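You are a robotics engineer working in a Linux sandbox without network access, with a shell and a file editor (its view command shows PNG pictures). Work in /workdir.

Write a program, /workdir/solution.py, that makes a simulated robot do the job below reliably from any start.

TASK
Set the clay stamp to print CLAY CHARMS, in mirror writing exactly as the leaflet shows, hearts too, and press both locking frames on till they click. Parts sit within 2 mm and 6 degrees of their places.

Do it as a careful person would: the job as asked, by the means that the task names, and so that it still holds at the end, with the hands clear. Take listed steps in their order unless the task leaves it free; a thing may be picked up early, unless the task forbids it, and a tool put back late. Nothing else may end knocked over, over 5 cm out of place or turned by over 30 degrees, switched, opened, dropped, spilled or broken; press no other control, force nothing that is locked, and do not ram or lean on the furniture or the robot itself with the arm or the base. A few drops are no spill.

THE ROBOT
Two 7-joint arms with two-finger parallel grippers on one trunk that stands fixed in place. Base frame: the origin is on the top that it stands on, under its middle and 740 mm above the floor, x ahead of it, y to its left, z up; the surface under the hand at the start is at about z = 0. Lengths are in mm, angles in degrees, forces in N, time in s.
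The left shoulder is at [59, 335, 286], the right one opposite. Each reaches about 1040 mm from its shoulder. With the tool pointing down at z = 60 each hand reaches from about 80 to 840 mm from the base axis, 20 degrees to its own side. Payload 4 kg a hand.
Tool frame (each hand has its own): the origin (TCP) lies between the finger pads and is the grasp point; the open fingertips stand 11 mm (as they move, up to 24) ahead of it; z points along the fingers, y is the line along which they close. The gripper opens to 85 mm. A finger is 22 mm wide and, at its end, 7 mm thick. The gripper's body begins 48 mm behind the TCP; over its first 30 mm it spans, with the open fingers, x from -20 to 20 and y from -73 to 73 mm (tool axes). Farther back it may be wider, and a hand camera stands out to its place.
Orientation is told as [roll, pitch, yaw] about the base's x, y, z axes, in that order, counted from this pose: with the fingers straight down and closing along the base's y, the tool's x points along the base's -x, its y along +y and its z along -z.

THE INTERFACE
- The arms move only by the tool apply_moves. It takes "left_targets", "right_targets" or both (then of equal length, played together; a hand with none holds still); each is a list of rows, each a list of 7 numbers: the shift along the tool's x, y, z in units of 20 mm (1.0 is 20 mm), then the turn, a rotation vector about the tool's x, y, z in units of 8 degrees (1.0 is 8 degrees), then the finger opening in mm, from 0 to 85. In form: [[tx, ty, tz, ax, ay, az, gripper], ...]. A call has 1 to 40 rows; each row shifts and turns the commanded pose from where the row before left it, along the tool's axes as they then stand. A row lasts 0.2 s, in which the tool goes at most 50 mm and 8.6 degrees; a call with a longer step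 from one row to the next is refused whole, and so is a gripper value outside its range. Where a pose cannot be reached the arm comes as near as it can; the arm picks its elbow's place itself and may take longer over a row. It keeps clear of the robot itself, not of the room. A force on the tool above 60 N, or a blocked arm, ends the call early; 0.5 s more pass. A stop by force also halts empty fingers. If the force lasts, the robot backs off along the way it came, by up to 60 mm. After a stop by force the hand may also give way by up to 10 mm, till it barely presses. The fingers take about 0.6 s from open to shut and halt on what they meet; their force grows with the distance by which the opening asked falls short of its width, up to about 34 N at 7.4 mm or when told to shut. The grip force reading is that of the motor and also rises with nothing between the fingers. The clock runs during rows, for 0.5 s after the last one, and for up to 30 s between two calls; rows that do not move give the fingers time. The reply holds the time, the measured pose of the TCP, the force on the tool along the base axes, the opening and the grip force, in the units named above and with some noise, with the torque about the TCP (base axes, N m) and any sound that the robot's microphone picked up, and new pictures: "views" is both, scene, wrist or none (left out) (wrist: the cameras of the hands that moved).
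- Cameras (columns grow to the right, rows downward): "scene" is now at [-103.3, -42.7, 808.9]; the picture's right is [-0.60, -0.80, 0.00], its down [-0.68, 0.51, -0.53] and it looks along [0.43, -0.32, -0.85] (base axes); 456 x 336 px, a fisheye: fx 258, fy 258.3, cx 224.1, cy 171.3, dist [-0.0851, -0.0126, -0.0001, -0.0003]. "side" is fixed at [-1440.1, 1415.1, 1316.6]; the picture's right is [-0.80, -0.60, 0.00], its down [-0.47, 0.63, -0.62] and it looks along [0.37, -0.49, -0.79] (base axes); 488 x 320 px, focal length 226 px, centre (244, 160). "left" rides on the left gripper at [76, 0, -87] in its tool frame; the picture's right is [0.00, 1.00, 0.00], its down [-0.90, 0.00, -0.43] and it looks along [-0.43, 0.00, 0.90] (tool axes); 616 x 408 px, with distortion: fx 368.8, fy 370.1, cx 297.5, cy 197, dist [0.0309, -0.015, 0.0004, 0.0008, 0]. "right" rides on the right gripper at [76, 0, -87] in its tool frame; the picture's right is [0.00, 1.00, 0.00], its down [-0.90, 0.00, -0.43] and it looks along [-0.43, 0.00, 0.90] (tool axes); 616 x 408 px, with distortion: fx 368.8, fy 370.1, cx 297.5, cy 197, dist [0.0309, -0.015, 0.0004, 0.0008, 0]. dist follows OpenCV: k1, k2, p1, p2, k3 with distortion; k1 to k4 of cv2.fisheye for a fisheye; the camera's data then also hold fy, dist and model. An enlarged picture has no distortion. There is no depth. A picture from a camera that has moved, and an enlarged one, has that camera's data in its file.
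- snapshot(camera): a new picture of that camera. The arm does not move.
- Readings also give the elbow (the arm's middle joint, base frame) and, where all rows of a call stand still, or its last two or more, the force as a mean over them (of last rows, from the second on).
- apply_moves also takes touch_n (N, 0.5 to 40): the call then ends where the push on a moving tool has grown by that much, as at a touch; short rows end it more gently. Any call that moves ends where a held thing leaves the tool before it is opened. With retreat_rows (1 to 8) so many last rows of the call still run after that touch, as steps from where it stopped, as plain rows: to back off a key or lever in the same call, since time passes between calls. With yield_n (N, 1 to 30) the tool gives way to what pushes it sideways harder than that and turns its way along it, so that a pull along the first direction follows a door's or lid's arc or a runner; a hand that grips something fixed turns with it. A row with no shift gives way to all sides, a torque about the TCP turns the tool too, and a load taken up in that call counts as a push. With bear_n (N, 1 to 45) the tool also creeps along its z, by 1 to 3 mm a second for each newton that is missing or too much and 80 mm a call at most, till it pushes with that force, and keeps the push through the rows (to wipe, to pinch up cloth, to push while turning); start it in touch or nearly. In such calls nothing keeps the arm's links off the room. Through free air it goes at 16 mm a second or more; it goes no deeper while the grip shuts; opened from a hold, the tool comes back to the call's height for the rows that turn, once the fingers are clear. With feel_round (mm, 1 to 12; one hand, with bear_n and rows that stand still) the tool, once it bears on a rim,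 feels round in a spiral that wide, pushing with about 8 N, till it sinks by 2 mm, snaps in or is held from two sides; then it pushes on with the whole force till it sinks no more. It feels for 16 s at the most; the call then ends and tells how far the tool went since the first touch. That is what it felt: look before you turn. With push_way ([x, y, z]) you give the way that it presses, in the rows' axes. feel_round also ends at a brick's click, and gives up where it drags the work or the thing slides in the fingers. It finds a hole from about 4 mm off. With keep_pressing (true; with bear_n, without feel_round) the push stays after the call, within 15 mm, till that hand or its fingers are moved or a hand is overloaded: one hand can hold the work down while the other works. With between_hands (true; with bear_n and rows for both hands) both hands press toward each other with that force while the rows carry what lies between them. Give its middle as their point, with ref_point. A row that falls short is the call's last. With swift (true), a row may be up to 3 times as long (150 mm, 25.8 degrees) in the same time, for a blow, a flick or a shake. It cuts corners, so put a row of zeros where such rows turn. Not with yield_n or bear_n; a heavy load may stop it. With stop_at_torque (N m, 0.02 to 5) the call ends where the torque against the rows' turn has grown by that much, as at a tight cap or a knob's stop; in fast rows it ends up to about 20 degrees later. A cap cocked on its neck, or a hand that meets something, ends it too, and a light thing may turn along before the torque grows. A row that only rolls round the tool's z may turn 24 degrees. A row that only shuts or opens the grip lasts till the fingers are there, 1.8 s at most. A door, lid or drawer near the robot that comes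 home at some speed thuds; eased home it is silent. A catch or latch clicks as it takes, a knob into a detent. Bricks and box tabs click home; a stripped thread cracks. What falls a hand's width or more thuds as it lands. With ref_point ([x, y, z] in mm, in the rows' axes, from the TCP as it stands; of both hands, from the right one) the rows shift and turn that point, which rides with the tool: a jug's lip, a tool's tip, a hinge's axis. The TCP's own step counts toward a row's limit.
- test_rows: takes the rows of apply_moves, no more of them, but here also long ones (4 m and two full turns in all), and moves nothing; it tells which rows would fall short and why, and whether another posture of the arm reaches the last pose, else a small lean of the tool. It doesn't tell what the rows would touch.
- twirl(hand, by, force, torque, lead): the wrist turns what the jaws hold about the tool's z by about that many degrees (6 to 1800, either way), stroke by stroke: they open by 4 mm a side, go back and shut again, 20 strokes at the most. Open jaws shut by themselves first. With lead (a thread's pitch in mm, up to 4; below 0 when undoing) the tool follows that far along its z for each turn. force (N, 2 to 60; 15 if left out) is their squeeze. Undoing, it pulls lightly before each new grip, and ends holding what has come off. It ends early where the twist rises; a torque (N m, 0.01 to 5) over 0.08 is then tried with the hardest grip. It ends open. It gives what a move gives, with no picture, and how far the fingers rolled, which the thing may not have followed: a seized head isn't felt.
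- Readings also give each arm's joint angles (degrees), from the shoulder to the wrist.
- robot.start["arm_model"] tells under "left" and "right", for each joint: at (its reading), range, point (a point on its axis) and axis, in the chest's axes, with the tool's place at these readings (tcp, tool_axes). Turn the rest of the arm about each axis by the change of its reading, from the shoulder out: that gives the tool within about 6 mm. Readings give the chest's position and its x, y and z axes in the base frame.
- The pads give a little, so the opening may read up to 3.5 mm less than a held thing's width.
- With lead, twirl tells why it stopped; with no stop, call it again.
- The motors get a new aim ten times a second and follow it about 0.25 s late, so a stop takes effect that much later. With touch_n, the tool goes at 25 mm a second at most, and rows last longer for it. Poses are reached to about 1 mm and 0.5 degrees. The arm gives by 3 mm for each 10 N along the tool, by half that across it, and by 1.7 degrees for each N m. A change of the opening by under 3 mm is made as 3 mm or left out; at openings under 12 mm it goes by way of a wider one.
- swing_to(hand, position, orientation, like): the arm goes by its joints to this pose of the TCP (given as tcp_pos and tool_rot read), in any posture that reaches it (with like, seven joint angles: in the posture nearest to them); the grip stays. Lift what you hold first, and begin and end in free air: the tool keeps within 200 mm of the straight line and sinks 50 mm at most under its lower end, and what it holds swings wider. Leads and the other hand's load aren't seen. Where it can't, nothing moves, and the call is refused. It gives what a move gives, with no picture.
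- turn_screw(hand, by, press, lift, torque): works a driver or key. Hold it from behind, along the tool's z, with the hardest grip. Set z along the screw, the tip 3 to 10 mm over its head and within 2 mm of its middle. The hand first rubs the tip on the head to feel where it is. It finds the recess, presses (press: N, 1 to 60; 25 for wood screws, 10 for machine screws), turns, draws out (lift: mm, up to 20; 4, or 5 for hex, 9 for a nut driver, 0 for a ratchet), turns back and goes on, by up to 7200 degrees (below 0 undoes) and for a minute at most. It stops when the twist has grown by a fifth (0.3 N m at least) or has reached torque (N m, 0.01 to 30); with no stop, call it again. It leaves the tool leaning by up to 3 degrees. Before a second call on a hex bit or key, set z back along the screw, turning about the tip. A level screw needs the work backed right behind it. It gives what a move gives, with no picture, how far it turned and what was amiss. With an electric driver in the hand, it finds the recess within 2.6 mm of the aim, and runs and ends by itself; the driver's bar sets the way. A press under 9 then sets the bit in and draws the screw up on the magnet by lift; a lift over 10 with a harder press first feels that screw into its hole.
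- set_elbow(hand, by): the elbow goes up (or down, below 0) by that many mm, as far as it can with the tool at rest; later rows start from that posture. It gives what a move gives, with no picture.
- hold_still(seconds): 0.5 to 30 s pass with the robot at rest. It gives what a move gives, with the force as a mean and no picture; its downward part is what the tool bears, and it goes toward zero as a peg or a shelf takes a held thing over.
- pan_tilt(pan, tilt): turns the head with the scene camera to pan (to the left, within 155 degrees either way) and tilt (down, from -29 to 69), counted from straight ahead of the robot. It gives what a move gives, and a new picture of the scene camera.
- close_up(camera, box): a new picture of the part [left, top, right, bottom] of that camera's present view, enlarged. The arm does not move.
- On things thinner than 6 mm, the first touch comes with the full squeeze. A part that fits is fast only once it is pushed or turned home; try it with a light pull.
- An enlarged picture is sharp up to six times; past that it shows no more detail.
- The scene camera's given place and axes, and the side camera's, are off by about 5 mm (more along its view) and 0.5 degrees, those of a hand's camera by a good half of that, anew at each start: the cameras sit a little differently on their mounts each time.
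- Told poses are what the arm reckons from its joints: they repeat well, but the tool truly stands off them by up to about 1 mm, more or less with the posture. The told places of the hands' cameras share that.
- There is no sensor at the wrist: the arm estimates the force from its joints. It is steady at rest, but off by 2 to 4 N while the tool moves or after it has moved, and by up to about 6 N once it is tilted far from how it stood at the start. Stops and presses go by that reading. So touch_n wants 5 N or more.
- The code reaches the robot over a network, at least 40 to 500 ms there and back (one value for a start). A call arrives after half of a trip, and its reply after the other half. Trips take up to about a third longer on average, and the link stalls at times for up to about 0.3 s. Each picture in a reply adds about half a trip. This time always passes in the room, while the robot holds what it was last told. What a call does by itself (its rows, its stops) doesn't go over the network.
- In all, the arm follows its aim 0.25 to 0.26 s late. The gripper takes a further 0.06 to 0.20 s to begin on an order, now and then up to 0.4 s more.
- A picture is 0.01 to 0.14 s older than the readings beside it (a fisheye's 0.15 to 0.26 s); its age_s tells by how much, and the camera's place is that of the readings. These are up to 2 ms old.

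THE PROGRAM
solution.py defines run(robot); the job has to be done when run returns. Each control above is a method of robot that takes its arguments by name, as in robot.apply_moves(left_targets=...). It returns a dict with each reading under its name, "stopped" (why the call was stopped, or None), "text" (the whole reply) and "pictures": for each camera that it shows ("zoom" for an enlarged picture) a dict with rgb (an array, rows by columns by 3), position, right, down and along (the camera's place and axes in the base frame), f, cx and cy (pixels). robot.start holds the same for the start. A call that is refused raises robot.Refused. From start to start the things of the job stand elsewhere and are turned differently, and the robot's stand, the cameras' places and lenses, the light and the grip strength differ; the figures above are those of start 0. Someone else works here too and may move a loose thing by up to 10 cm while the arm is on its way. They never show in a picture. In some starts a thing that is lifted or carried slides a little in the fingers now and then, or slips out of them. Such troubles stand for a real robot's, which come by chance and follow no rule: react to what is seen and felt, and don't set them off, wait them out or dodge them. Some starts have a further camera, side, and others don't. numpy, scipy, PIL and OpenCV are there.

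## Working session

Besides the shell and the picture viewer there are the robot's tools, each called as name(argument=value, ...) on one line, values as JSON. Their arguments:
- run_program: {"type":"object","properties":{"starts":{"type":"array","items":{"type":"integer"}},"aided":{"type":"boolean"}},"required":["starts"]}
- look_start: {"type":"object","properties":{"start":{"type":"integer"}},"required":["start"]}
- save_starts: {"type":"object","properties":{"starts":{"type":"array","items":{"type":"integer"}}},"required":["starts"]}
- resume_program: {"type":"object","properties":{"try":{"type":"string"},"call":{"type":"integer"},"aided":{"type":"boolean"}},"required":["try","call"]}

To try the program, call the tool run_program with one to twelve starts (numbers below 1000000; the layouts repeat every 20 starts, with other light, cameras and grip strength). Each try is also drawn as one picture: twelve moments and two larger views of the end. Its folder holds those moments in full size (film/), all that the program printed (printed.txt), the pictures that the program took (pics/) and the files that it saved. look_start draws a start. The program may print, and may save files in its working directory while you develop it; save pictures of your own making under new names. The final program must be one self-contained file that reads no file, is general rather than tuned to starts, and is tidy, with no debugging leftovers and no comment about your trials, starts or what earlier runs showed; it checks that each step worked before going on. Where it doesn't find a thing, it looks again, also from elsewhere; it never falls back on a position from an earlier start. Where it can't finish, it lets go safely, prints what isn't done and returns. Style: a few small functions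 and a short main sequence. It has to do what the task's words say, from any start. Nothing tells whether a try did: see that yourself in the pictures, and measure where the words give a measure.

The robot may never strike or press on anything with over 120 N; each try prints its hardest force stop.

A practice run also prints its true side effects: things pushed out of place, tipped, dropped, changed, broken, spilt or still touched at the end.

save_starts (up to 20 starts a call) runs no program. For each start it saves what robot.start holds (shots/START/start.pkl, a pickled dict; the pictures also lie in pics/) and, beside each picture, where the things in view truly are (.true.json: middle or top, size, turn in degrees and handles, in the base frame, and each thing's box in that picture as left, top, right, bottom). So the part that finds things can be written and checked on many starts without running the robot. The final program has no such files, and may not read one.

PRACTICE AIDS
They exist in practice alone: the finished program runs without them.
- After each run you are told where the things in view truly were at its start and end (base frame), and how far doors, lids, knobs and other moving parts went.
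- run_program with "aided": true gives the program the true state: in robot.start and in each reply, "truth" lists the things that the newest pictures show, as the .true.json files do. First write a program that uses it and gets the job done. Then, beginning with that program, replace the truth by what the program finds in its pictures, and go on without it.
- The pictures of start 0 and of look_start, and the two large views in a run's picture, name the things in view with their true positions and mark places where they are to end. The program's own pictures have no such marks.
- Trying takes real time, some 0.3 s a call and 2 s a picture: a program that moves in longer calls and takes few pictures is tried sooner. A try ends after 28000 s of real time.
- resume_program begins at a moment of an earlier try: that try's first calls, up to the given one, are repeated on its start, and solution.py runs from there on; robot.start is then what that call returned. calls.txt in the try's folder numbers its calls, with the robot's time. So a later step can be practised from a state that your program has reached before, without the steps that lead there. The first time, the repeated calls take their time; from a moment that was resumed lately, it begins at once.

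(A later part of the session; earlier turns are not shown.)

View /workdir/o.png

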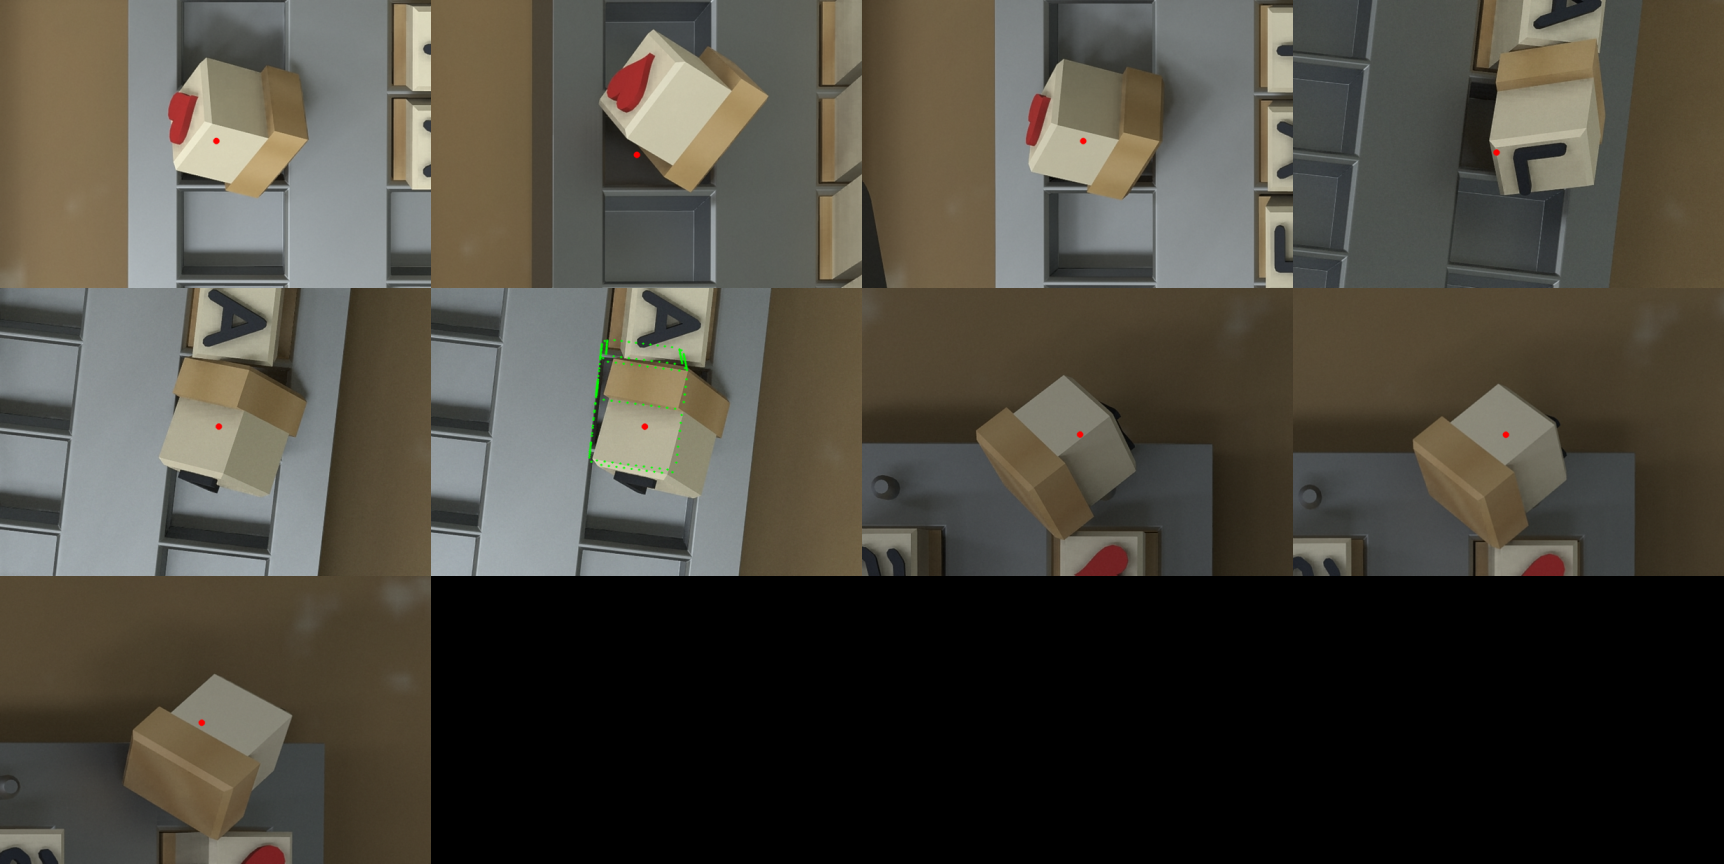

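```bash
cd /workdir && ls && wc -l src/*.py && cat build.py && cat src/a_geom.py src/b_parts.py src/c_view.py
```

```text
M0.npy
a.txt
b.txt
base.py
build.py
cases.py
data.py
dev.py
ed.py
exp
exp1.py
g1.pkl
g2.pkl
g3.pkl
g4.pkl
kin.py
lay.py
m1.png
m2.png
m3.png
mont.py
o.png
o.txt
o1.txt
o2.txt
pics
runs
shots
solution.py
src
src_v1
src_v2
start0
t1.py
t10.py
t11.py
t12.py
t13.py
t14.py
t15.py
t16.py
t17.py
t18.py
t19.py
t2.py
t20.py
t21.py
t22.py
t23.py
t24.py
t25.py
t26.py
t27.py
t3.pkl
t3.py
t30.py
t31.py
t32.py
t33.py
t34.py
t35.py
t36.py
t37.py
t38.py
t39.py
t4.py
t5.py
t6.py
t7.py
t8.py
t9.py
  109 src/a_geom.py
   52 src/b_parts.py
  120 src/c_view.py
  227 src/d_hand.py
  144 src/e_find.py
  130 src/f_stamp.py
  132 src/g_plan.py
  167 src/h_bench.py
  271 src/i_work.py
   48 src/z_main.py
 1400 total
import sys,glob,os
# usage: build.py letters [extra files...]
letters=sys.argv[1]
out=''.join(open(f).read() for f in sorted(glob.glob('/workdir/src/*.py')) if letters=='all' or os.path.basename(f)[0] in letters)
for f in sys.argv[2:]: out+='\n\n'+open(f).read()
open('/workdir/solution.py','w').write(out)
print(len(out.splitlines()),'lines')
import collections
import functools
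import itertools

import cv2
import numpy as np
from scipy.optimize import differential_evolution, least_squares
from scipy.spatial import ConvexHull
from scipy.spatial.transform import Rotation


# ---------------------------------------------------------------- poses (4 x 4, mm and degrees)

def pose(at=(0, 0, 0), turn=(0, 0, 0)):
    """A pose from a place and a rotation vector in degrees or a rotation matrix."""
    T = np.eye(4)
    T[:3, 3] = at
    T[:3, :3] = turn if np.ndim(turn) == 2 else cv2.Rodrigues(np.radians(np.array(turn, float)))[0]
    return T


def apply(T, points):
    return np.asarray(points, float) @ T[:3, :3].T + T[:3, 3]


def twist(A, B):
    """The shift and the turn that lead from A to B, in A's axes."""
    D = np.linalg.inv(A) @ B
    return np.r_[D[:3, 3], Rotation.from_matrix(D[:3, :3]).as_rotvec(degrees=True)]


def gap(A, B):
    return np.linalg.norm(A[:3, 3] - B[:3, 3])


def angle(A, B):
    return np.degrees(np.arccos(np.clip(((A[:3, :3] * B[:3, :3]).sum() - 1) / 2, -1, 1)))


def raised(T, dz):
    return pose((0, 0, dz)) @ T


def heading(T):
    return np.degrees(np.arctan2(T[1, 0] - T[0, 1], T[0, 0] + T[1, 1]))


def tilt(T):
    return np.degrees(np.arccos(np.clip(T[2, 2], -1, 1)))


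def level(T, z):
    return pose((T[0, 3], T[1, 3], z), (0, 0, heading(T)))


def rectangle(hx, hy, z, x=0, y=0):
    return [(x + a * hx, y + b * hy, z) for a, b in ((-1, -1), (1, -1), (1, 1), (-1, 1))]


class Solid:
    """A convex body: its corners, its face planes and its edges with the faces beside them."""

    def __init__(self, *rings):
        self.corners = np.array(list(itertools.chain(*rings)), float)
        self.planes = np.unique(ConvexHull(self.corners).equations.round(6), axis=0)
        on = np.abs(self.corners @ self.planes[:, :3].T + self.planes[:, 3]) < 1e-3
        self.edges = [(self.corners[i], self.corners[j])
                      for i, j in itertools.combinations(range(len(on)), 2) if (on[i] & on[j]).sum() == 2]

    def distance(self, points):
        """How far the points lie outside (a lower bound), negative inside."""
        return (points @ self.planes[:, :3].T + self.planes[:, 3]).max(-1)

    def skin(self, spacing):
        """Points on the edges and under the faces, about that far apart."""
        low, high = self.corners.min(0), self.corners.max(0)
        grid = np.stack(np.meshgrid(*(np.arange(a, b, spacing) for a, b in zip(low, high))), -1).reshape(-1, 3)
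        lines = [np.linspace(a, b, int(np.linalg.norm(b - a) / spacing) + 2) for a, b in self.edges]
        return np.concatenate([grid[np.abs(self.distance(grid) + spacing / 2) <= spacing / 2], *lines])

    def hides(self, points, eye, margin=-0.03):
        """Which of the points the body, grown by the margin, hides from the eye."""
        start = points @ self.planes[:, :3].T + self.planes[:, 3] - margin
        slope = (eye - points) @ self.planes[:, :3].T
        cross = -start / np.where(np.abs(slope) < 1e-9, 1e-9, slope)
        enter = np.where(slope < 0, cross, 0).max(1)
        leave = np.where(slope >= 0, cross, 1).min(1)
        return np.maximum(enter, 0) < np.minimum(leave, 1)


def box(hx, hy, z0, z1, x=0, y=0):
    return Solid(rectangle(hx, hy, z0, x, y), rectangle(hx, hy, z1, x, y))


def loop(points):
    return list(zip(points, points[1:] + points[:1]))


class Shape:
    """What a part looks like: sample points on its edges, and the solids that hide them."""

    def __init__(self, edges, solids, spacing):
        self.solids, points, ways = solids, [], []
        for a, b in np.array(edges, float):
            length = np.linalg.norm(b - a)
            n = int(length / spacing + 0.3)
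            points += [a + (b - a) * (i + 1) / (n + 1) for i in range(n)]
            ways += [(b - a) / length] * n
        self.points, self.ways = np.array(points), np.array(ways)


# ---------------------------------------------------------------- the parts, each with its origin under its middle

TABLE_Z, BOARD_Z, PLATE_THICK, POCKET_DEPTH = 0.0, 9.0, 18.0, 10.0
PITCH, ROW_Y, PIN_X = 23.5, 26.0, 79.25

# The leaflet's view from above, upper row first, from left to right; "*" is a heart.
LAYOUT = ("*YALC*", "SMRAHC")
SLOTS = list(itertools.product(range(2), range(6)))
SYMMETRIC = "HS"

FOOT = Solid(rectangle(8.8, 11.3, 0), rectangle(10, 12.5, 1.2), rectangle(10, 12.5, 10))
BODY = Solid(rectangle(10, 9.5, 10), rectangle(10, 9.5, 24.8), rectangle(8.8, 8.3, 26))
STAMP = Shape(FOOT.edges + BODY.edges, [FOOT, BODY], 2.0)
HEAD = box(10, 9.5, 10, 28)
STAMP_CORNERS = np.concatenate([FOOT.corners, BODY.corners])
STAMP_MIDDLE = np.array([0, 0, 14.0])

PLATE_BULK = box(90, 52, 0, PLATE_THICK)
PLATE = Shape(loop(rectangle(90, 52, PLATE_THICK))
              + [e for y in (-ROW_Y, ROW_Y) for e in loop(rectangle(70.25, 14, PLATE_THICK, 0, y))], [], 2.5)
PLATE_ENDS = Shape([((s * x, y - h, PLATE_THICK), (s * x, y + h, PLATE_THICK))
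                    for s in (-1, 1) for x, y, h in ((90, 0, 52), (70.25, ROW_Y, 14), (70.25, -ROW_Y, 14))], [], 2.5)
PINS = [box(3, 3, PLATE_THICK, PLATE_THICK + 8, x, y) for x in (-PIN_X, PIN_X) for y in (-ROW_Y, ROW_Y)]

FRAME_BULK = box(87.25, 16, 0, 10)
FRAME = Shape(FRAME_BULK.edges + box(70.25, 10.4, 0, 10).edges,
              [b for s in (-1, 1) for b in (box(87.25, 2.8, 0, 10, 0, 13.2 * s), box(8.5, 16, 0, 10, 78.75 * s))], 2.5)
FRAME_CORNERS = np.array([solid.corners for solid in FRAME.solids])

BOARD_BULK = box(400, 150, 0, BOARD_Z)
BOARD = Shape(loop(rectangle(400, 150, BOARD_Z)), [], 10)

# The mirrored letters as strokes of 2.5 mm, and the heart's outline.
STROKES = {
    "A": [[(-5.4, -5.9), (0, 5.9), (5.4, -5.9)], [(-3.5, -1.8), (3.5, -1.8)]],
    "C": [[(-4.6, 4.3), (-1.5, 5.8), (1.6, 5.6), (4.2, 3.4), (5.1, 0), (4.2, -3.4), (1.6, -5.6), (-1.5, -5.8),
           (-4.6, -4.3)]],
    "E": [[(-4.3, 5.9), (4.3, 5.9), (4.3, -5.9), (-4.3, -5.9)], [(4.3, 0), (-2.5, 0)]],
    "H": [[(-4.6, -5.9), (-4.6, 5.9)], [(4.6, -5.9), (4.6, 5.9)], [(-4.6, 0), (4.6, 0)]],
    "L": [[(3.9, 5.9), (3.9, -5.9), (-4.6, -5.9)]],
    "M": [[(-5.4, -5.9), (-5.4, 5.9), (0, -1.7), (5.4, 5.9), (5.4, -5.9)]],
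    "R": [[(4.3, -5.9), (4.3, 5.9), (-1.3, 5.9), (-3.7, 4.8), (-4.5, 2.7), (-3.6, 0.8), (-1.2, -0.3), (4.3, -0.3)],
          [(-0.3, -0.3), (-4.9, -5.9)]],
    "S": [[(-4.2, 4.3), (-1.6, 5.7), (1.3, 5.8), (3.8, 4.4), (4.5, 2.6), (2.8, 0.6), (-2.8, -0.6), (-4.5, -2.6),
           (-3.8, -4.4), (-1.3, -5.8), (1.6, -5.7), (4.2, -4.3)]],
    "T": [[(-5.4, 5.9), (5.4, 5.9)], [(0, 5.9), (0, -5.9)]],
    "Y": [[(-5.4, 5.9), (0, 0), (5.4, 5.9)], [(0, 0), (0, -5.9)]],
    "*": [[(0, 3.4), (1.5, 5.5), (3.3, 6), (5.3, 5.3), (6.6, 3), (6.3, 1), (4.8, -1.2), (1.2, -4.5), (0, -6.4),
           (-1.2, -4.5), (-4.8, -1.2), (-6.3, 1), (-6.6, 3), (-5.3, 5.3), (-3.3, 6), (-1.5, 5.5)]],
}


# ---------------------------------------------------------------- pictures and edge fitting

class View:
    """An undistorted picture with its camera; `clear` marks the pixels that the fingers leave free."""

    def __init__(self, picture, mount):
        self.rgb = np.asarray(picture["rgb"], np.float32)
        self.log = np.log(cv2.GaussianBlur(self.rgb, (0, 0), 0.7) + 12)
        axes = np.column_stack([picture[k] for k in ("right", "down", "along")])
        self.told = pose(picture["position"], Rotation.from_matrix(axes).as_matrix())
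        self.f, self.centre = picture["f"], np.array([picture["cx"], picture["cy"]]) - 0.5
        self.clear = np.pad(np.ones(np.subtract(self.rgb.shape[:2], 8), np.uint8), 4)
        self.mount(mount)

    def mount(self, mount):
        self.pose = self.told @ mount
        self.eye = self.pose[:3, 3]

    def project(self, points):
        c = (points - self.eye) @ self.pose[:3, :3]
        return c[..., :2] / np.maximum(c[..., 2:], 1) * self.f + self.centre

    def locate(self, pixels, z):
        """Where the pixels' rays meet the height z."""
        xy = (np.asarray(pixels, float) - self.centre) / self.f
        rays = np.concatenate([xy, np.ones_like(xy[..., :1])], -1) @ self.pose[:3, :3].T
        return self.eye + rays * (z - self.eye[2]) / np.minimum(rays[..., 2:], -1e-3)

    def scale(self, point):
        """Pixels to the millimetre at a point."""
        return self.f / max((point - self.eye) @ self.pose[:3, 2], 20)

    def cover(self, points):
        """Marks the outline of the points as hidden."""
        outline = cv2.convexHull(np.clip(self.project(points), -9000, 9000).round().astype(np.int32))
        cv2.fillConvexPoly(self.clear, outline, 0)
        cv2.polylines(self.clear, [outline], True, 0, int(self.f / 45))

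    def shows(self, points, blinds=()):
        """Which points are in sight; `blinds` are (pose, solid) pairs that may stand in the way."""
        seen = sample(self.clear, self.project(points)) > 0
        for T, solid in blinds:
            back = np.linalg.inv(T)
            seen &= ~solid.hides(apply(back, points), apply(back, self.eye), 0.7)
        return seen


def sample(image, uv):
    """The image at pixel positions of any array shape."""
    flat = np.asarray(uv, np.float32).reshape(-1, 2)
    flat = np.pad(flat, ((0, -len(flat) % 1024), (0, 0))).reshape(-1, 1024, 2)
    out = cv2.remap(image, flat, None, cv2.INTER_LINEAR, borderMode=cv2.BORDER_REPLICATE)
    return out.reshape(-1, *image.shape[2:])[:uv[..., 0].size].reshape(*uv.shape[:-1], *image.shape[2:])


def visible_edges(view, shape, T, blinds=()):
    """The edge samples in sight, with their pixels and the normals of the edges there."""
    eye = apply(np.linalg.inv(T), view.eye)
    seen = view.shows(apply(T, shape.points), blinds)
    for solid in shape.solids:
        seen &= ~solid.hides(shape.points, eye)
    points = shape.points[seen]
    uv = view.project(apply(T, points))
    along = view.project(apply(T, points + shape.ways[seen] * 0.5)) - uv
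    along /= np.maximum(np.linalg.norm(along, axis=1, keepdims=True), 1e-6)
    return points, uv, along[:, ::-1] * (1, -1)


def edge_offsets(view, uv, normal, reach, spread):
    """For each sample, how far along its normal the likeliest colour step lies, and how clear it is."""
    steps = np.arange(-int(reach) - 2, int(reach) + 3)
    across = uv[:, None] + normal[:, None] * steps[:, None]
    along = normal[:, ::-1] * (1, -1)
    profile = sum(sample(view.log, across + along[:, None] * s * spread) for s in (-1, -0.5, 0, 0.5, 1)) / 5
    slope = np.linalg.norm(profile[:, 2:] - profile[:, :-2], axis=2) / 2
    before, here, after = slope[:, :-2], slope[:, 1:-1], slope[:, 2:]
    clear = np.where((here >= before) & (here > after), here ** 2 / (here ** 2 + 0.03 ** 2), 0)
    offset = steps[2:-2] + 0.5 * (after - before) / np.maximum(2 * here - before - after, 1e-6)
    best = (clear * here ** 0.25 * np.exp(-2 * (offset / reach) ** 2)).argmax(1)[:, None]
    return np.take_along_axis(offset, best, 1)[:, 0], np.take_along_axis(clear, best, 1)[:, 0]


def fit(views, shape, T, reaches, free=(50, 50, 50, 30, 30, 30), blinds=()):
    """Moves a shape till its edges lie on the pictures' edges, searching `reaches` mm in turn.

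    `free` is how far each of its six freedoms is expected to go. Returns the pose and the
    share of the visible edge samples that found an edge.
    """
    prior, stiff = T, np.diag(1 / np.square(free))
    for reach in reaches:
        rows, misses, weights, widths = [], [], [], []
        for view in views:
            points, uv, normal = visible_edges(view, shape, T, blinds)
            if len(points) < 12:
                continue
            scale = view.scale(apply(T, points.mean(0)))
            width = max(reach * scale, 2.0)
            offset, clear = edge_offsets(view, uv, normal, width, min(0.6 * scale, 4))
            moved = [view.project(apply(T @ pose(d[:3], d[3:]), points)) for d in np.eye(6) * 0.01]
            rows.append(np.stack([((m - uv) * normal).sum(1) * 100 for m in moved], 1))
            misses.append(offset), weights.append(clear), widths.append(np.full(len(uv), width))
        if not rows:
            return T, 0.0
        J, miss, clear, width = map(np.concatenate, (rows, misses, weights, widths))
        step, off = np.zeros(6), twist(prior, T)
        for soft in (0.7, 0.45, 0.3, 0.25):
            w = clear / (1 + ((miss - J @ step) / (soft * width)) ** 2) ** 2 / width ** 2
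            step = np.linalg.solve(J.T @ (J * w[:, None]) + stiff, J.T @ (w * miss) - stiff @ off)
        T = T @ pose(step[:3], step[3:])
    return T, float(np.mean(clear * (np.abs(miss - J @ step) < 0.4 * width)))


def best_fit(views, shape, guesses, *args, **options):
    return max((fit(views, shape, T, *args, **options) for T in guesses), key=lambda found: found[1])


def shifted(T, xs, ys=(0,), zs=(0,)):
    return [T @ pose(shift) for shift in itertools.product(xs, ys, zs)]
```

```bash
cd /workdir && cat src/d_hand.py src/e_find.py
```

```text
# ---------------------------------------------------------------- the working (left) hand

DOWN = pose(turn=(0, 180, 0))
CAMERA = pose((76, 0, -87), (0, -25.5, 0)) @ pose(turn=(0, 0, 90))
SHOULDER, UPPER_ARM, FOREARM, WRIST = np.array([59.0, 335.0, 286.0]), 421.0, 314.5, 309.5
NEAREST, FARTHEST = 268.0, 724.0
CLEAR_Z = 58.0


class Trouble(Exception):
    """A step did not go as planned."""


def tip(opening):
    """How far the fingertips stand ahead of the TCP."""
    return 11.4 + 54.3 * (np.sqrt(1 - ((opening / 2 - 5) / 57.15) ** 2) - 0.755)


@functools.lru_cache(None)
def finger_solids(opening):
    z, y, solids = tip(opening), opening / 2, []
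    for s in (-1, 1):
        solids += [box(11, 3.5, z - 38, z, 0, s * (y + 3.5)),
                   Solid(rectangle(7, 2, z - 11, 0, s * (y + 8)), rectangle(8, 6, z - 18, 0, s * (y + 10)),
                         rectangle(8, 9, z - 40, 0, s * (y + 11))),
                   Solid(rectangle(19, 7, z - 41, 0, s * (y + 8)), rectangle(20, 12, -68, 0, s * 15)),
                   Solid(rectangle(8, 7, z - 40, 0, s * (y + 27)), rectangle(8, 12, z - 80, 0, s * (y * 0.4 + 46)))]
    return solids


@functools.lru_cache(None)
def hand_points(opening):
    """Points on the fingers, their linkage, the gripper's body, the wrist and the camera."""
    body = [box(20, 58 + 0.18 * opening, -80, -48), box(40, 60, -150, -78), box(47, 47, -350, -150),
            Solid(rectangle(26, 26, -72, 76), rectangle(45, 26, -130, 60))]
    return np.concatenate([s.skin(5) for s in finger_solids(opening)] + [s.skin(14) for s in body])


def backed(T, mm=45):
    return T @ pose((0, 0, -mm))


def leaflet_height(xy, corner):
    """A generous bound on the height of the leaflet, which leans away from its near corner."""
    return np.where(xy[..., 0] > corner[0] - 10, np.clip(1.5 * (corner[1] + 8 - xy[..., 1]), 0, 290), 0)


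def posture(T):
    """The arm's joint angles for a tool pose, with the elbow up."""
    wrist = apply(T, (0, 0, -WRIST)) - SHOULDER
    d = np.clip(np.linalg.norm(wrist), 120, UPPER_ARM + FOREARM - 1)
    azimuth, rise = np.arctan2(wrist[1], wrist[0]), np.arctan2(wrist[2], np.hypot(*wrist[:2]))
    q2 = np.pi / 2 - rise - np.arccos((UPPER_ARM ** 2 + d ** 2 - FOREARM ** 2) / (2 * UPPER_ARM * d))
    q4 = np.arccos((d ** 2 - UPPER_ARM ** 2 - FOREARM ** 2) / (2 * UPPER_ARM * FOREARM))
    forearm = pose(turn=(0, 0, np.degrees(azimuth))) @ pose(turn=(0, np.degrees(q2 + q4), 0))
    R = forearm[:3, :3].T @ T[:3, :3]
    q5, q6, q7 = np.arctan2(R[1, 2], R[0, 2]), np.arccos(np.clip(R[2, 2], -1, 1)), np.arctan2(-R[2, 1], R[2, 0])
    return np.degrees([-azimuth, q2, 0, q4, q5, q6, q7])


def reachable(T):
    """Whether the arm holds this pose with room in every joint."""
    if not NEAREST <= np.linalg.norm(apply(T, (0, 0, -WRIST)) - SHOULDER) <= FARTHEST:
        return False
    q = posture(T)
    return abs(q[4]) < 110 and 16 < q[5] < 108 and abs(q[6]) < 160


def pulled_in(T):
    """The pose, shifted level with the table till the wrist is within the arm's range."""
    wrist = apply(T, (0, 0, -WRIST)) - SHOULDER
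    radius = np.hypot(*wrist[:2])
    low, high = (np.sqrt(max(r ** 2 - wrist[2] ** 2, 1)) for r in (NEAREST, FARTHEST))
    return pose((*(wrist[:2] * (np.clip(radius, low, high) / radius - 1)), 0)) @ T


def off_mast(T):
    """The pose, shifted away from the head's mast till the hand can spin freely."""
    return pose((*(T[:2, 3] * max(0, 140 / np.hypot(*T[:2, 3]) - 1)), 0)) @ T


def tool_pose(at, spin, lean=(0, 0, 0)):
    return pose(at, lean) @ pose(turn=(0, 0, spin)) @ DOWN


def line(start, goal, step=40.0):
    """Poses along the straight way, each a row apart."""
    d = twist(start, goal)
    n = int(max(1, np.ceil(np.linalg.norm(d[:3]) / step), np.ceil(np.linalg.norm(d[3:]) / 8)))
    return [start @ pose(d[:3] * i / n, d[3:] * i / n) for i in range(1, n + 1)]


def told_pose(reply, side):
    turn = Rotation.from_euler("xyz", reply[side + "_tool_rot"], degrees=True).as_matrix()
    return pose(reply[side + "_tcp_pos"], turn) @ DOWN


def tool_at(start, side, joints):
    """The tool's pose at these joint angles."""
    model = start["arm_model"][side]
    T = pose(start["chest position"], np.array(start["chest axes"]).T)
    for now, then, point, axis in zip(joints, model["at"], model["point"], model["axis"]):
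        T = T @ pose(point, np.multiply(axis, now - then)) @ pose(np.negative(point))
    return T @ pose(model["tcp"], np.array(model["tool_axes"]).T)


Load = collections.namedtuple("Load", "shape grasp width home")


class Hand:
    """Moves the left hand, keeps its readings and takes its pictures."""

    def __init__(self, robot):
        self.robot, self.mount, self.opening, self.load = robot, np.eye(4), 85, None
        self.clear_z, self.leaflet, self.heard = CLEAR_Z, (np.inf, 0), ""
        self.read(robot.start)
        self.aim, self.trust = self.tool, 1

    def read(self, reply):
        self.reply, self.tool, self.width = reply, told_pose(reply, "left"), reply["left_grip_width"]
        self.heard += str(reply.get("heard") or "")

    def follow(self, path, still=0, **options):
        """Plays the poses as rows. Returns whether the last one was reached."""
        rows = []
        for T in path + [path[-1] if path else self.aim] * still:
            rows.append([*(twist(self.aim, T) / (20, 20, 20, 8, 8, 8)).tolist(), float(self.opening)])
            self.aim = T
        self.read(self.robot.apply_moves(left_targets=rows, views="none", **options))
        if self.reply["stopped"] or "short by" in self.reply["text"] or "bear_n" in options:
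            self.aim, self.trust = self.tool, 1
            return False
        return True

    def glide(self, path):
        """Moves through free air, where the readings also tell what the arm is really aiming at."""
        for part in np.array_split(path, len(path) // 12 + 1):
            self.mind_elbow()
            if not self.follow(list(part), still=1):
                raise Trouble(self.reply["stopped"] or "a pose was out of reach")
        self.trust = min(self.trust + 1, 8)
        drift = twist(self.aim, self.tool)
        drift /= self.trust if np.abs(drift).max() < 2 else 1.3
        self.aim = self.aim @ pose(drift[:3], drift[3:])

    def mind_elbow(self):
        """Keeps the elbow up, wherever the hand has room for that."""
        if abs(self.reply["left_joint angles"][2]) > 28 and gap(self.lifted(self.aim), self.aim) < 3:
            self.read(self.robot.set_elbow(hand="left", by=300))

    def feel(self, goal, force):
        """Goes straight to the goal, slowly, and stops at a touch. Returns whether it got there."""
        return self.follow(line(self.aim, goal, max(4, gap(self.aim, goal) / 36)), touch_n=force)

    def press(self, force, **options):
        """Pushes straight down."""
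        self.follow([], still=5, bear_n=force, push_way=(-self.aim[2, :3]).tolist(), **options)

    def grip(self, opening):
        """Sets the fingers and waits till they are there."""
        self.opening = opening
        self.follow([], still=2)

    def holds(self):
        return bool(self.load) and self.width > 0.6 * self.load.width

    def lifted(self, T):
        """The pose, raised till the hand and its load pass over everything on the table."""
        points = apply(T, hand_points(max(self.opening, 20)))
        if self.load:
            points = np.concatenate([points, apply(T @ np.linalg.inv(self.load.grasp), self.load.shape.points)])
        floor = np.maximum(self.clear_z, leaflet_height(points, self.leaflet) + 10)
        return raised(T, max(0, (floor - points[:, 2]).max()))

    def rise(self):
        high = pulled_in(self.lifted(self.aim))
        if gap(self.aim, high) > 1:
            self.glide(line(self.aim, high, 20))

    def travel(self, goal, opening=None):
        """Up, across and down to the goal. A long way across turns every joint evenly."""
        self.rise()
        self.opening = self.opening if opening is None else opening
        path, end = [self.aim], pulled_in(self.lifted(goal))
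        if gap(self.aim, end) > 70 or angle(self.aim, end) > 10:
            first, last = np.array(self.reply["left_joint angles"]), posture(end)
            for joints in np.linspace(first, last, int(np.abs(last - first).max() / 6) + 2)[1:-1]:
                T = tool_at(self.robot.start, "left", joints)
                path += line(path[-1], pulled_in(self.lifted(off_mast(T))), 48)
        self.glide(path[1:] + line(path[-1], end, 25) + line(end, goal, 20))

    def hover(self, goal, opening=None):
        """Travels as near to the goal as the arm's range and the things below allow."""
        self.travel(pulled_in(self.lifted(goal)), opening)

    def look(self, at=None, half=None):
        """A picture from the hand: all of its view, or `half` mm around a point."""
        left, top, right, bottom = 0, 0, 616, 408
        if at is not None:
            own = self.robot.start["pictures"]["left"]
            c = apply(np.linalg.inv(self.tool @ CAMERA @ self.mount), at)
            depth = max(c[2], 50)
            h = np.clip(half * own["f"] / depth, 35, 204)
            u = np.clip(own["cx"] + own["f"] * c[0] / depth, 1.5 * h, right - 1.5 * h)
            v = np.clip(own["cy"] + own["f"] * c[1] / depth, h, bottom - h)
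            left, top, right, bottom = (int(round(x)) for x in (u - 1.5 * h, v - h, u + 1.5 * h, v + h))
        picture = self.robot.close_up(camera="left", box=[left, top, right, bottom])["pictures"]["zoom"]
        view = View(picture, self.mount)
        view.tool = view.told @ np.linalg.inv(CAMERA)
        for solid in finger_solids(round(self.width)):
            view.cover(apply(view.tool, solid.corners))
        return view


def park_right_arm(robot):
    """Raises the right hand high above the work, turning the elbow no farther outward."""
    reply, here = robot.start, told_pose(robot.start, "right")
    if here[1, 3] < -240:
        path = [here] + line(here, pose((0, -220 - here[1, 3], 30)) @ here, 25)
        rows = [[*(twist(a, b) / (20, 20, 20, 8, 8, 8)).tolist(), 85.0] for a, b in zip(path, path[1:])]
        reply = robot.apply_moves(right_targets=rows, views="none")
    joints = [0.0, 8.0, -12.0, 35.0, 0.0, 50.0, reply["right_joint angles"][6]]
    T = tool_at(robot.start, "right", joints)
    angles = Rotation.from_matrix((T @ DOWN)[:3, :3]).as_euler("xyz", degrees=True)
    robot.swing_to(hand="right", position=T[:3, 3].tolist(), orientation=angles.tolist(), like=joints)


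# ---------------------------------------------------------------- finding things in pictures

AREA_LOW, AREA_HIGH = np.array([0, -390]), np.array([1080, 400])
CELLS = np.mgrid[AREA_LOW[0]:AREA_HIGH[0]:2, AREA_LOW[1]:AREA_HIGH[1]:2].transpose(1, 2, 0).astype(float)

# Warmth (log of red over blue) beside that of the grey table.
CREAM, TAN = 0.16, 0.5


def warmth(log):
    return log[..., 0] - log[..., 2]


def ramp(x, zero, one):
    return np.clip((x - zero) / (one - zero), 0, 1).astype(np.float32)


def top_view(views, z):
    """The plane at height z in log colours, each cell from the steepest view of it; nan where unseen."""
    points = np.dstack([CELLS, np.full(CELLS.shape[:2], z)])
    out, nearest = np.full(points.shape, np.nan, np.float32), np.full(points.shape[:2], np.inf)
    for view in views:
        distance = np.linalg.norm(CELLS - view.eye[:2], axis=2)
        better = view.shows(points) & (distance < nearest)
        out[better], nearest[better] = sample(view.log, view.project(points[better])), distance[better]
    return out


def best_place(likeness, rings, turns):
    """The place and turn at which nested rectangles (half sizes and weight) match a map best."""
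    n = int(np.hypot(*rings[0][:2]) / 2) + 1
    grid, best = np.mgrid[-n:n + 1, -n:n + 1].transpose(1, 2, 0) * 2.0, []
    for turn in turns:
        x, y = np.abs(grid @ pose(turn=(0, 0, turn))[:2, :2]).transpose(2, 0, 1)
        kernel = np.zeros(x.shape, np.float32)
        for hx, hy, weight in rings:
            kernel[(x <= hx) & (y <= hy)] = weight
        kernel /= np.where(kernel > 0, kernel[kernel > 0].sum(), -kernel[kernel < 0].sum())
        score = cv2.filter2D(np.nan_to_num(likeness), -1, kernel, borderType=cv2.BORDER_CONSTANT)
        best.append((score.max(), turn, *CELLS.reshape(-1, 2)[score.argmax()]))
    score, turn, x, y = max(best)
    return pose((x, y, 0), (0, 0, turn)), score


def covered(xy, T, hx, hy):
    """Which places lie under a rectangle."""
    return (np.abs((xy - T[:2, 3]) @ level(T, 0)[:2, :2]) < (hx, hy)).all(-1)


def boardlike(top, grey):
    return ramp(np.abs(warmth(top) - grey - TAN), 0.3, 0.12)


def find_board(views, grey):
    T, score = best_place(boardlike(top_view(views, BOARD_Z), grey), [(416, 166, -1), (400, 150, 1), (380, 130, 0)],
                          np.arange(-20, 21, 2))
    if score < 0.3:
        raise Trouble("the board is not in sight")
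    return level(fit(views, BOARD, T, (10, 6, 4, 3), (30, 30, 0.1, 0.01, 0.01, 5))[0], TABLE_Z)


def find_leaflet(views, grey):
    """The corner of the leaflet's easel that is nearest to the work; the easel lies beyond and right of it."""
    top = top_view(views, TABLE_Z)
    white = (top[..., 1] > np.nanmedian(top[..., 1]) + 0.18) & (np.abs(warmth(top) - grey - 0.06) < 0.06)
    white &= (CELLS[..., 0] > 300) & (CELLS[..., 1] < -150)
    white = cv2.morphologyEx(white.astype(np.uint8), cv2.MORPH_OPEN, np.ones((3, 3)))
    _, labels, stats, _ = cv2.connectedComponentsWithStats(white)
    paper = CELLS[white.astype(bool) & (np.maximum(*stats[:, 2:4].T) > 40)[labels]]
    return np.array([paper[:, 0].min(), paper[:, 1].max()]) if len(paper) else (np.inf, 0)


def find_plate(views, grey, turn):
    """The plate's rough pose, turned by less than a right angle from the given heading."""
    top = top_view(views, BOARD_Z + PLATE_THICK)
    T, score = best_place(1 - boardlike(top, grey), [(102, 64, -1), (90, 52, 1)], turn + np.arange(-90, 90, 4))
    if score < 0.3:
        raise Trouble("the plate is not in sight")
    return raised(T, BOARD_Z)


def orangeness(log, grey):
    return ramp(warmth(log) - grey, 0.62, 0.8) * ramp(log[..., 0] - log[..., 1], 0.3, 0.45)


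def find_frames(views, grey, taken, floor):
    """The rough poses of the frames that lie outside the taken cells, each as if flat on the floor at its place."""
    orange, frames = orangeness(top_view(views, BOARD_Z + 6), grey), []
    orange[taken] = 0
    for _ in range(2):
        T, score = best_place(orange, [(97, 25, -1), (87, 16, 1), (68, 8, 0)], np.arange(-90, 90, 2))
        orange[covered(CELLS, T, 95, 23)] = 0
        if score > 0.25:
            ray = min((view.eye - T[:3, 3] for view in views), key=np.linalg.norm)
            T = pose(ray / ray[2] * (floor(T[:3, 3]) - BOARD_Z)) @ raised(T, BOARD_Z)
            frames.append(best_fit(views, FRAME, shifted(T, (-3, 3), (-2, 0, 2)), (3, 3, 2, 2), (9, 9, 1, 1, 3, 4))[0])
    return frames


def frame_outline(view, T):
    """The pixels that a frame covers, at half size."""
    image = np.zeros(view.clear[::2, ::2].shape, np.float32)
    for corners in np.clip(view.project(apply(T, FRAME_CORNERS)), -9000, 9000):
        cv2.fillConvexPoly(image, cv2.convexHull((corners * 8).astype(np.int32)), 1, shift=4)
    return image


def examine_frame(views, rough, grey, others, blinds):
    """The pose and fit of a frame that lies or leans near a rough pose: by its colour first, then by its edges."""
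    def placed(d):
        turn = Rotation.from_euler("xyz", d[3:], degrees=True).as_matrix()
        return level(rough, BOARD_Z + 5) @ pose(d[:3], turn) @ pose((0, 0, -5))

    def votes(view):
        free = view.clear[::2, ::2] * np.prod([1 - frame_outline(view, T) for T in others], 0, np.float32)
        return (cv2.GaussianBlur(orangeness(view.log[::2, ::2], grey), (0, 0), 1.5) - 0.4) * free

    def misfit(d):
        return -sum(np.vdot(frame_outline(view, placed(d)), vote) for view, vote in voted)

    voted = [(view, votes(view)) for view in views]
    bounds = [(-25, 25), (-25, 25), (-10, 50), (-100, 100), (-25, 25), (-12, 12)]
    searches = [differential_evolution(misfit, bounds, popsize=10, recombination=0.95, seed=seed, polish=False)
                for seed in range(3)]
    T = placed(min(searches, key=lambda search: search.fun).x)
    return best_fit(views, FRAME, shifted(T, (-2, 0, 2), (0,), (-2, 0, 2)), (2, 1.5, 1, 1), (4, 4, 4, 4, 3, 3), blinds)


def stamp_spots(views, grey, taken):
    """Places where something cream of about a stamp's size lies."""
    top = top_view(views, 28)
    bright = ramp(top[..., 1] - np.nanmedian(top[..., 1][boardlike(top, grey) > 0.5]), 0.15, 0.4)
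    cream = np.nan_to_num(bright * ramp(np.abs(warmth(top) - grey - CREAM - 0.02), 0.15, 0.08))
    cream[taken] = 0
    spots = []
    for _ in range(30):
        score = cv2.GaussianBlur(cream, (0, 0), 3)
        if score.max() < 0.17:
            break
        spots.append(np.r_[CELLS.reshape(-1, 2)[score.argmax()], 28])
        cream[np.linalg.norm(CELLS - spots[-1][:2], axis=2) < 16] = 0
    return spots
```

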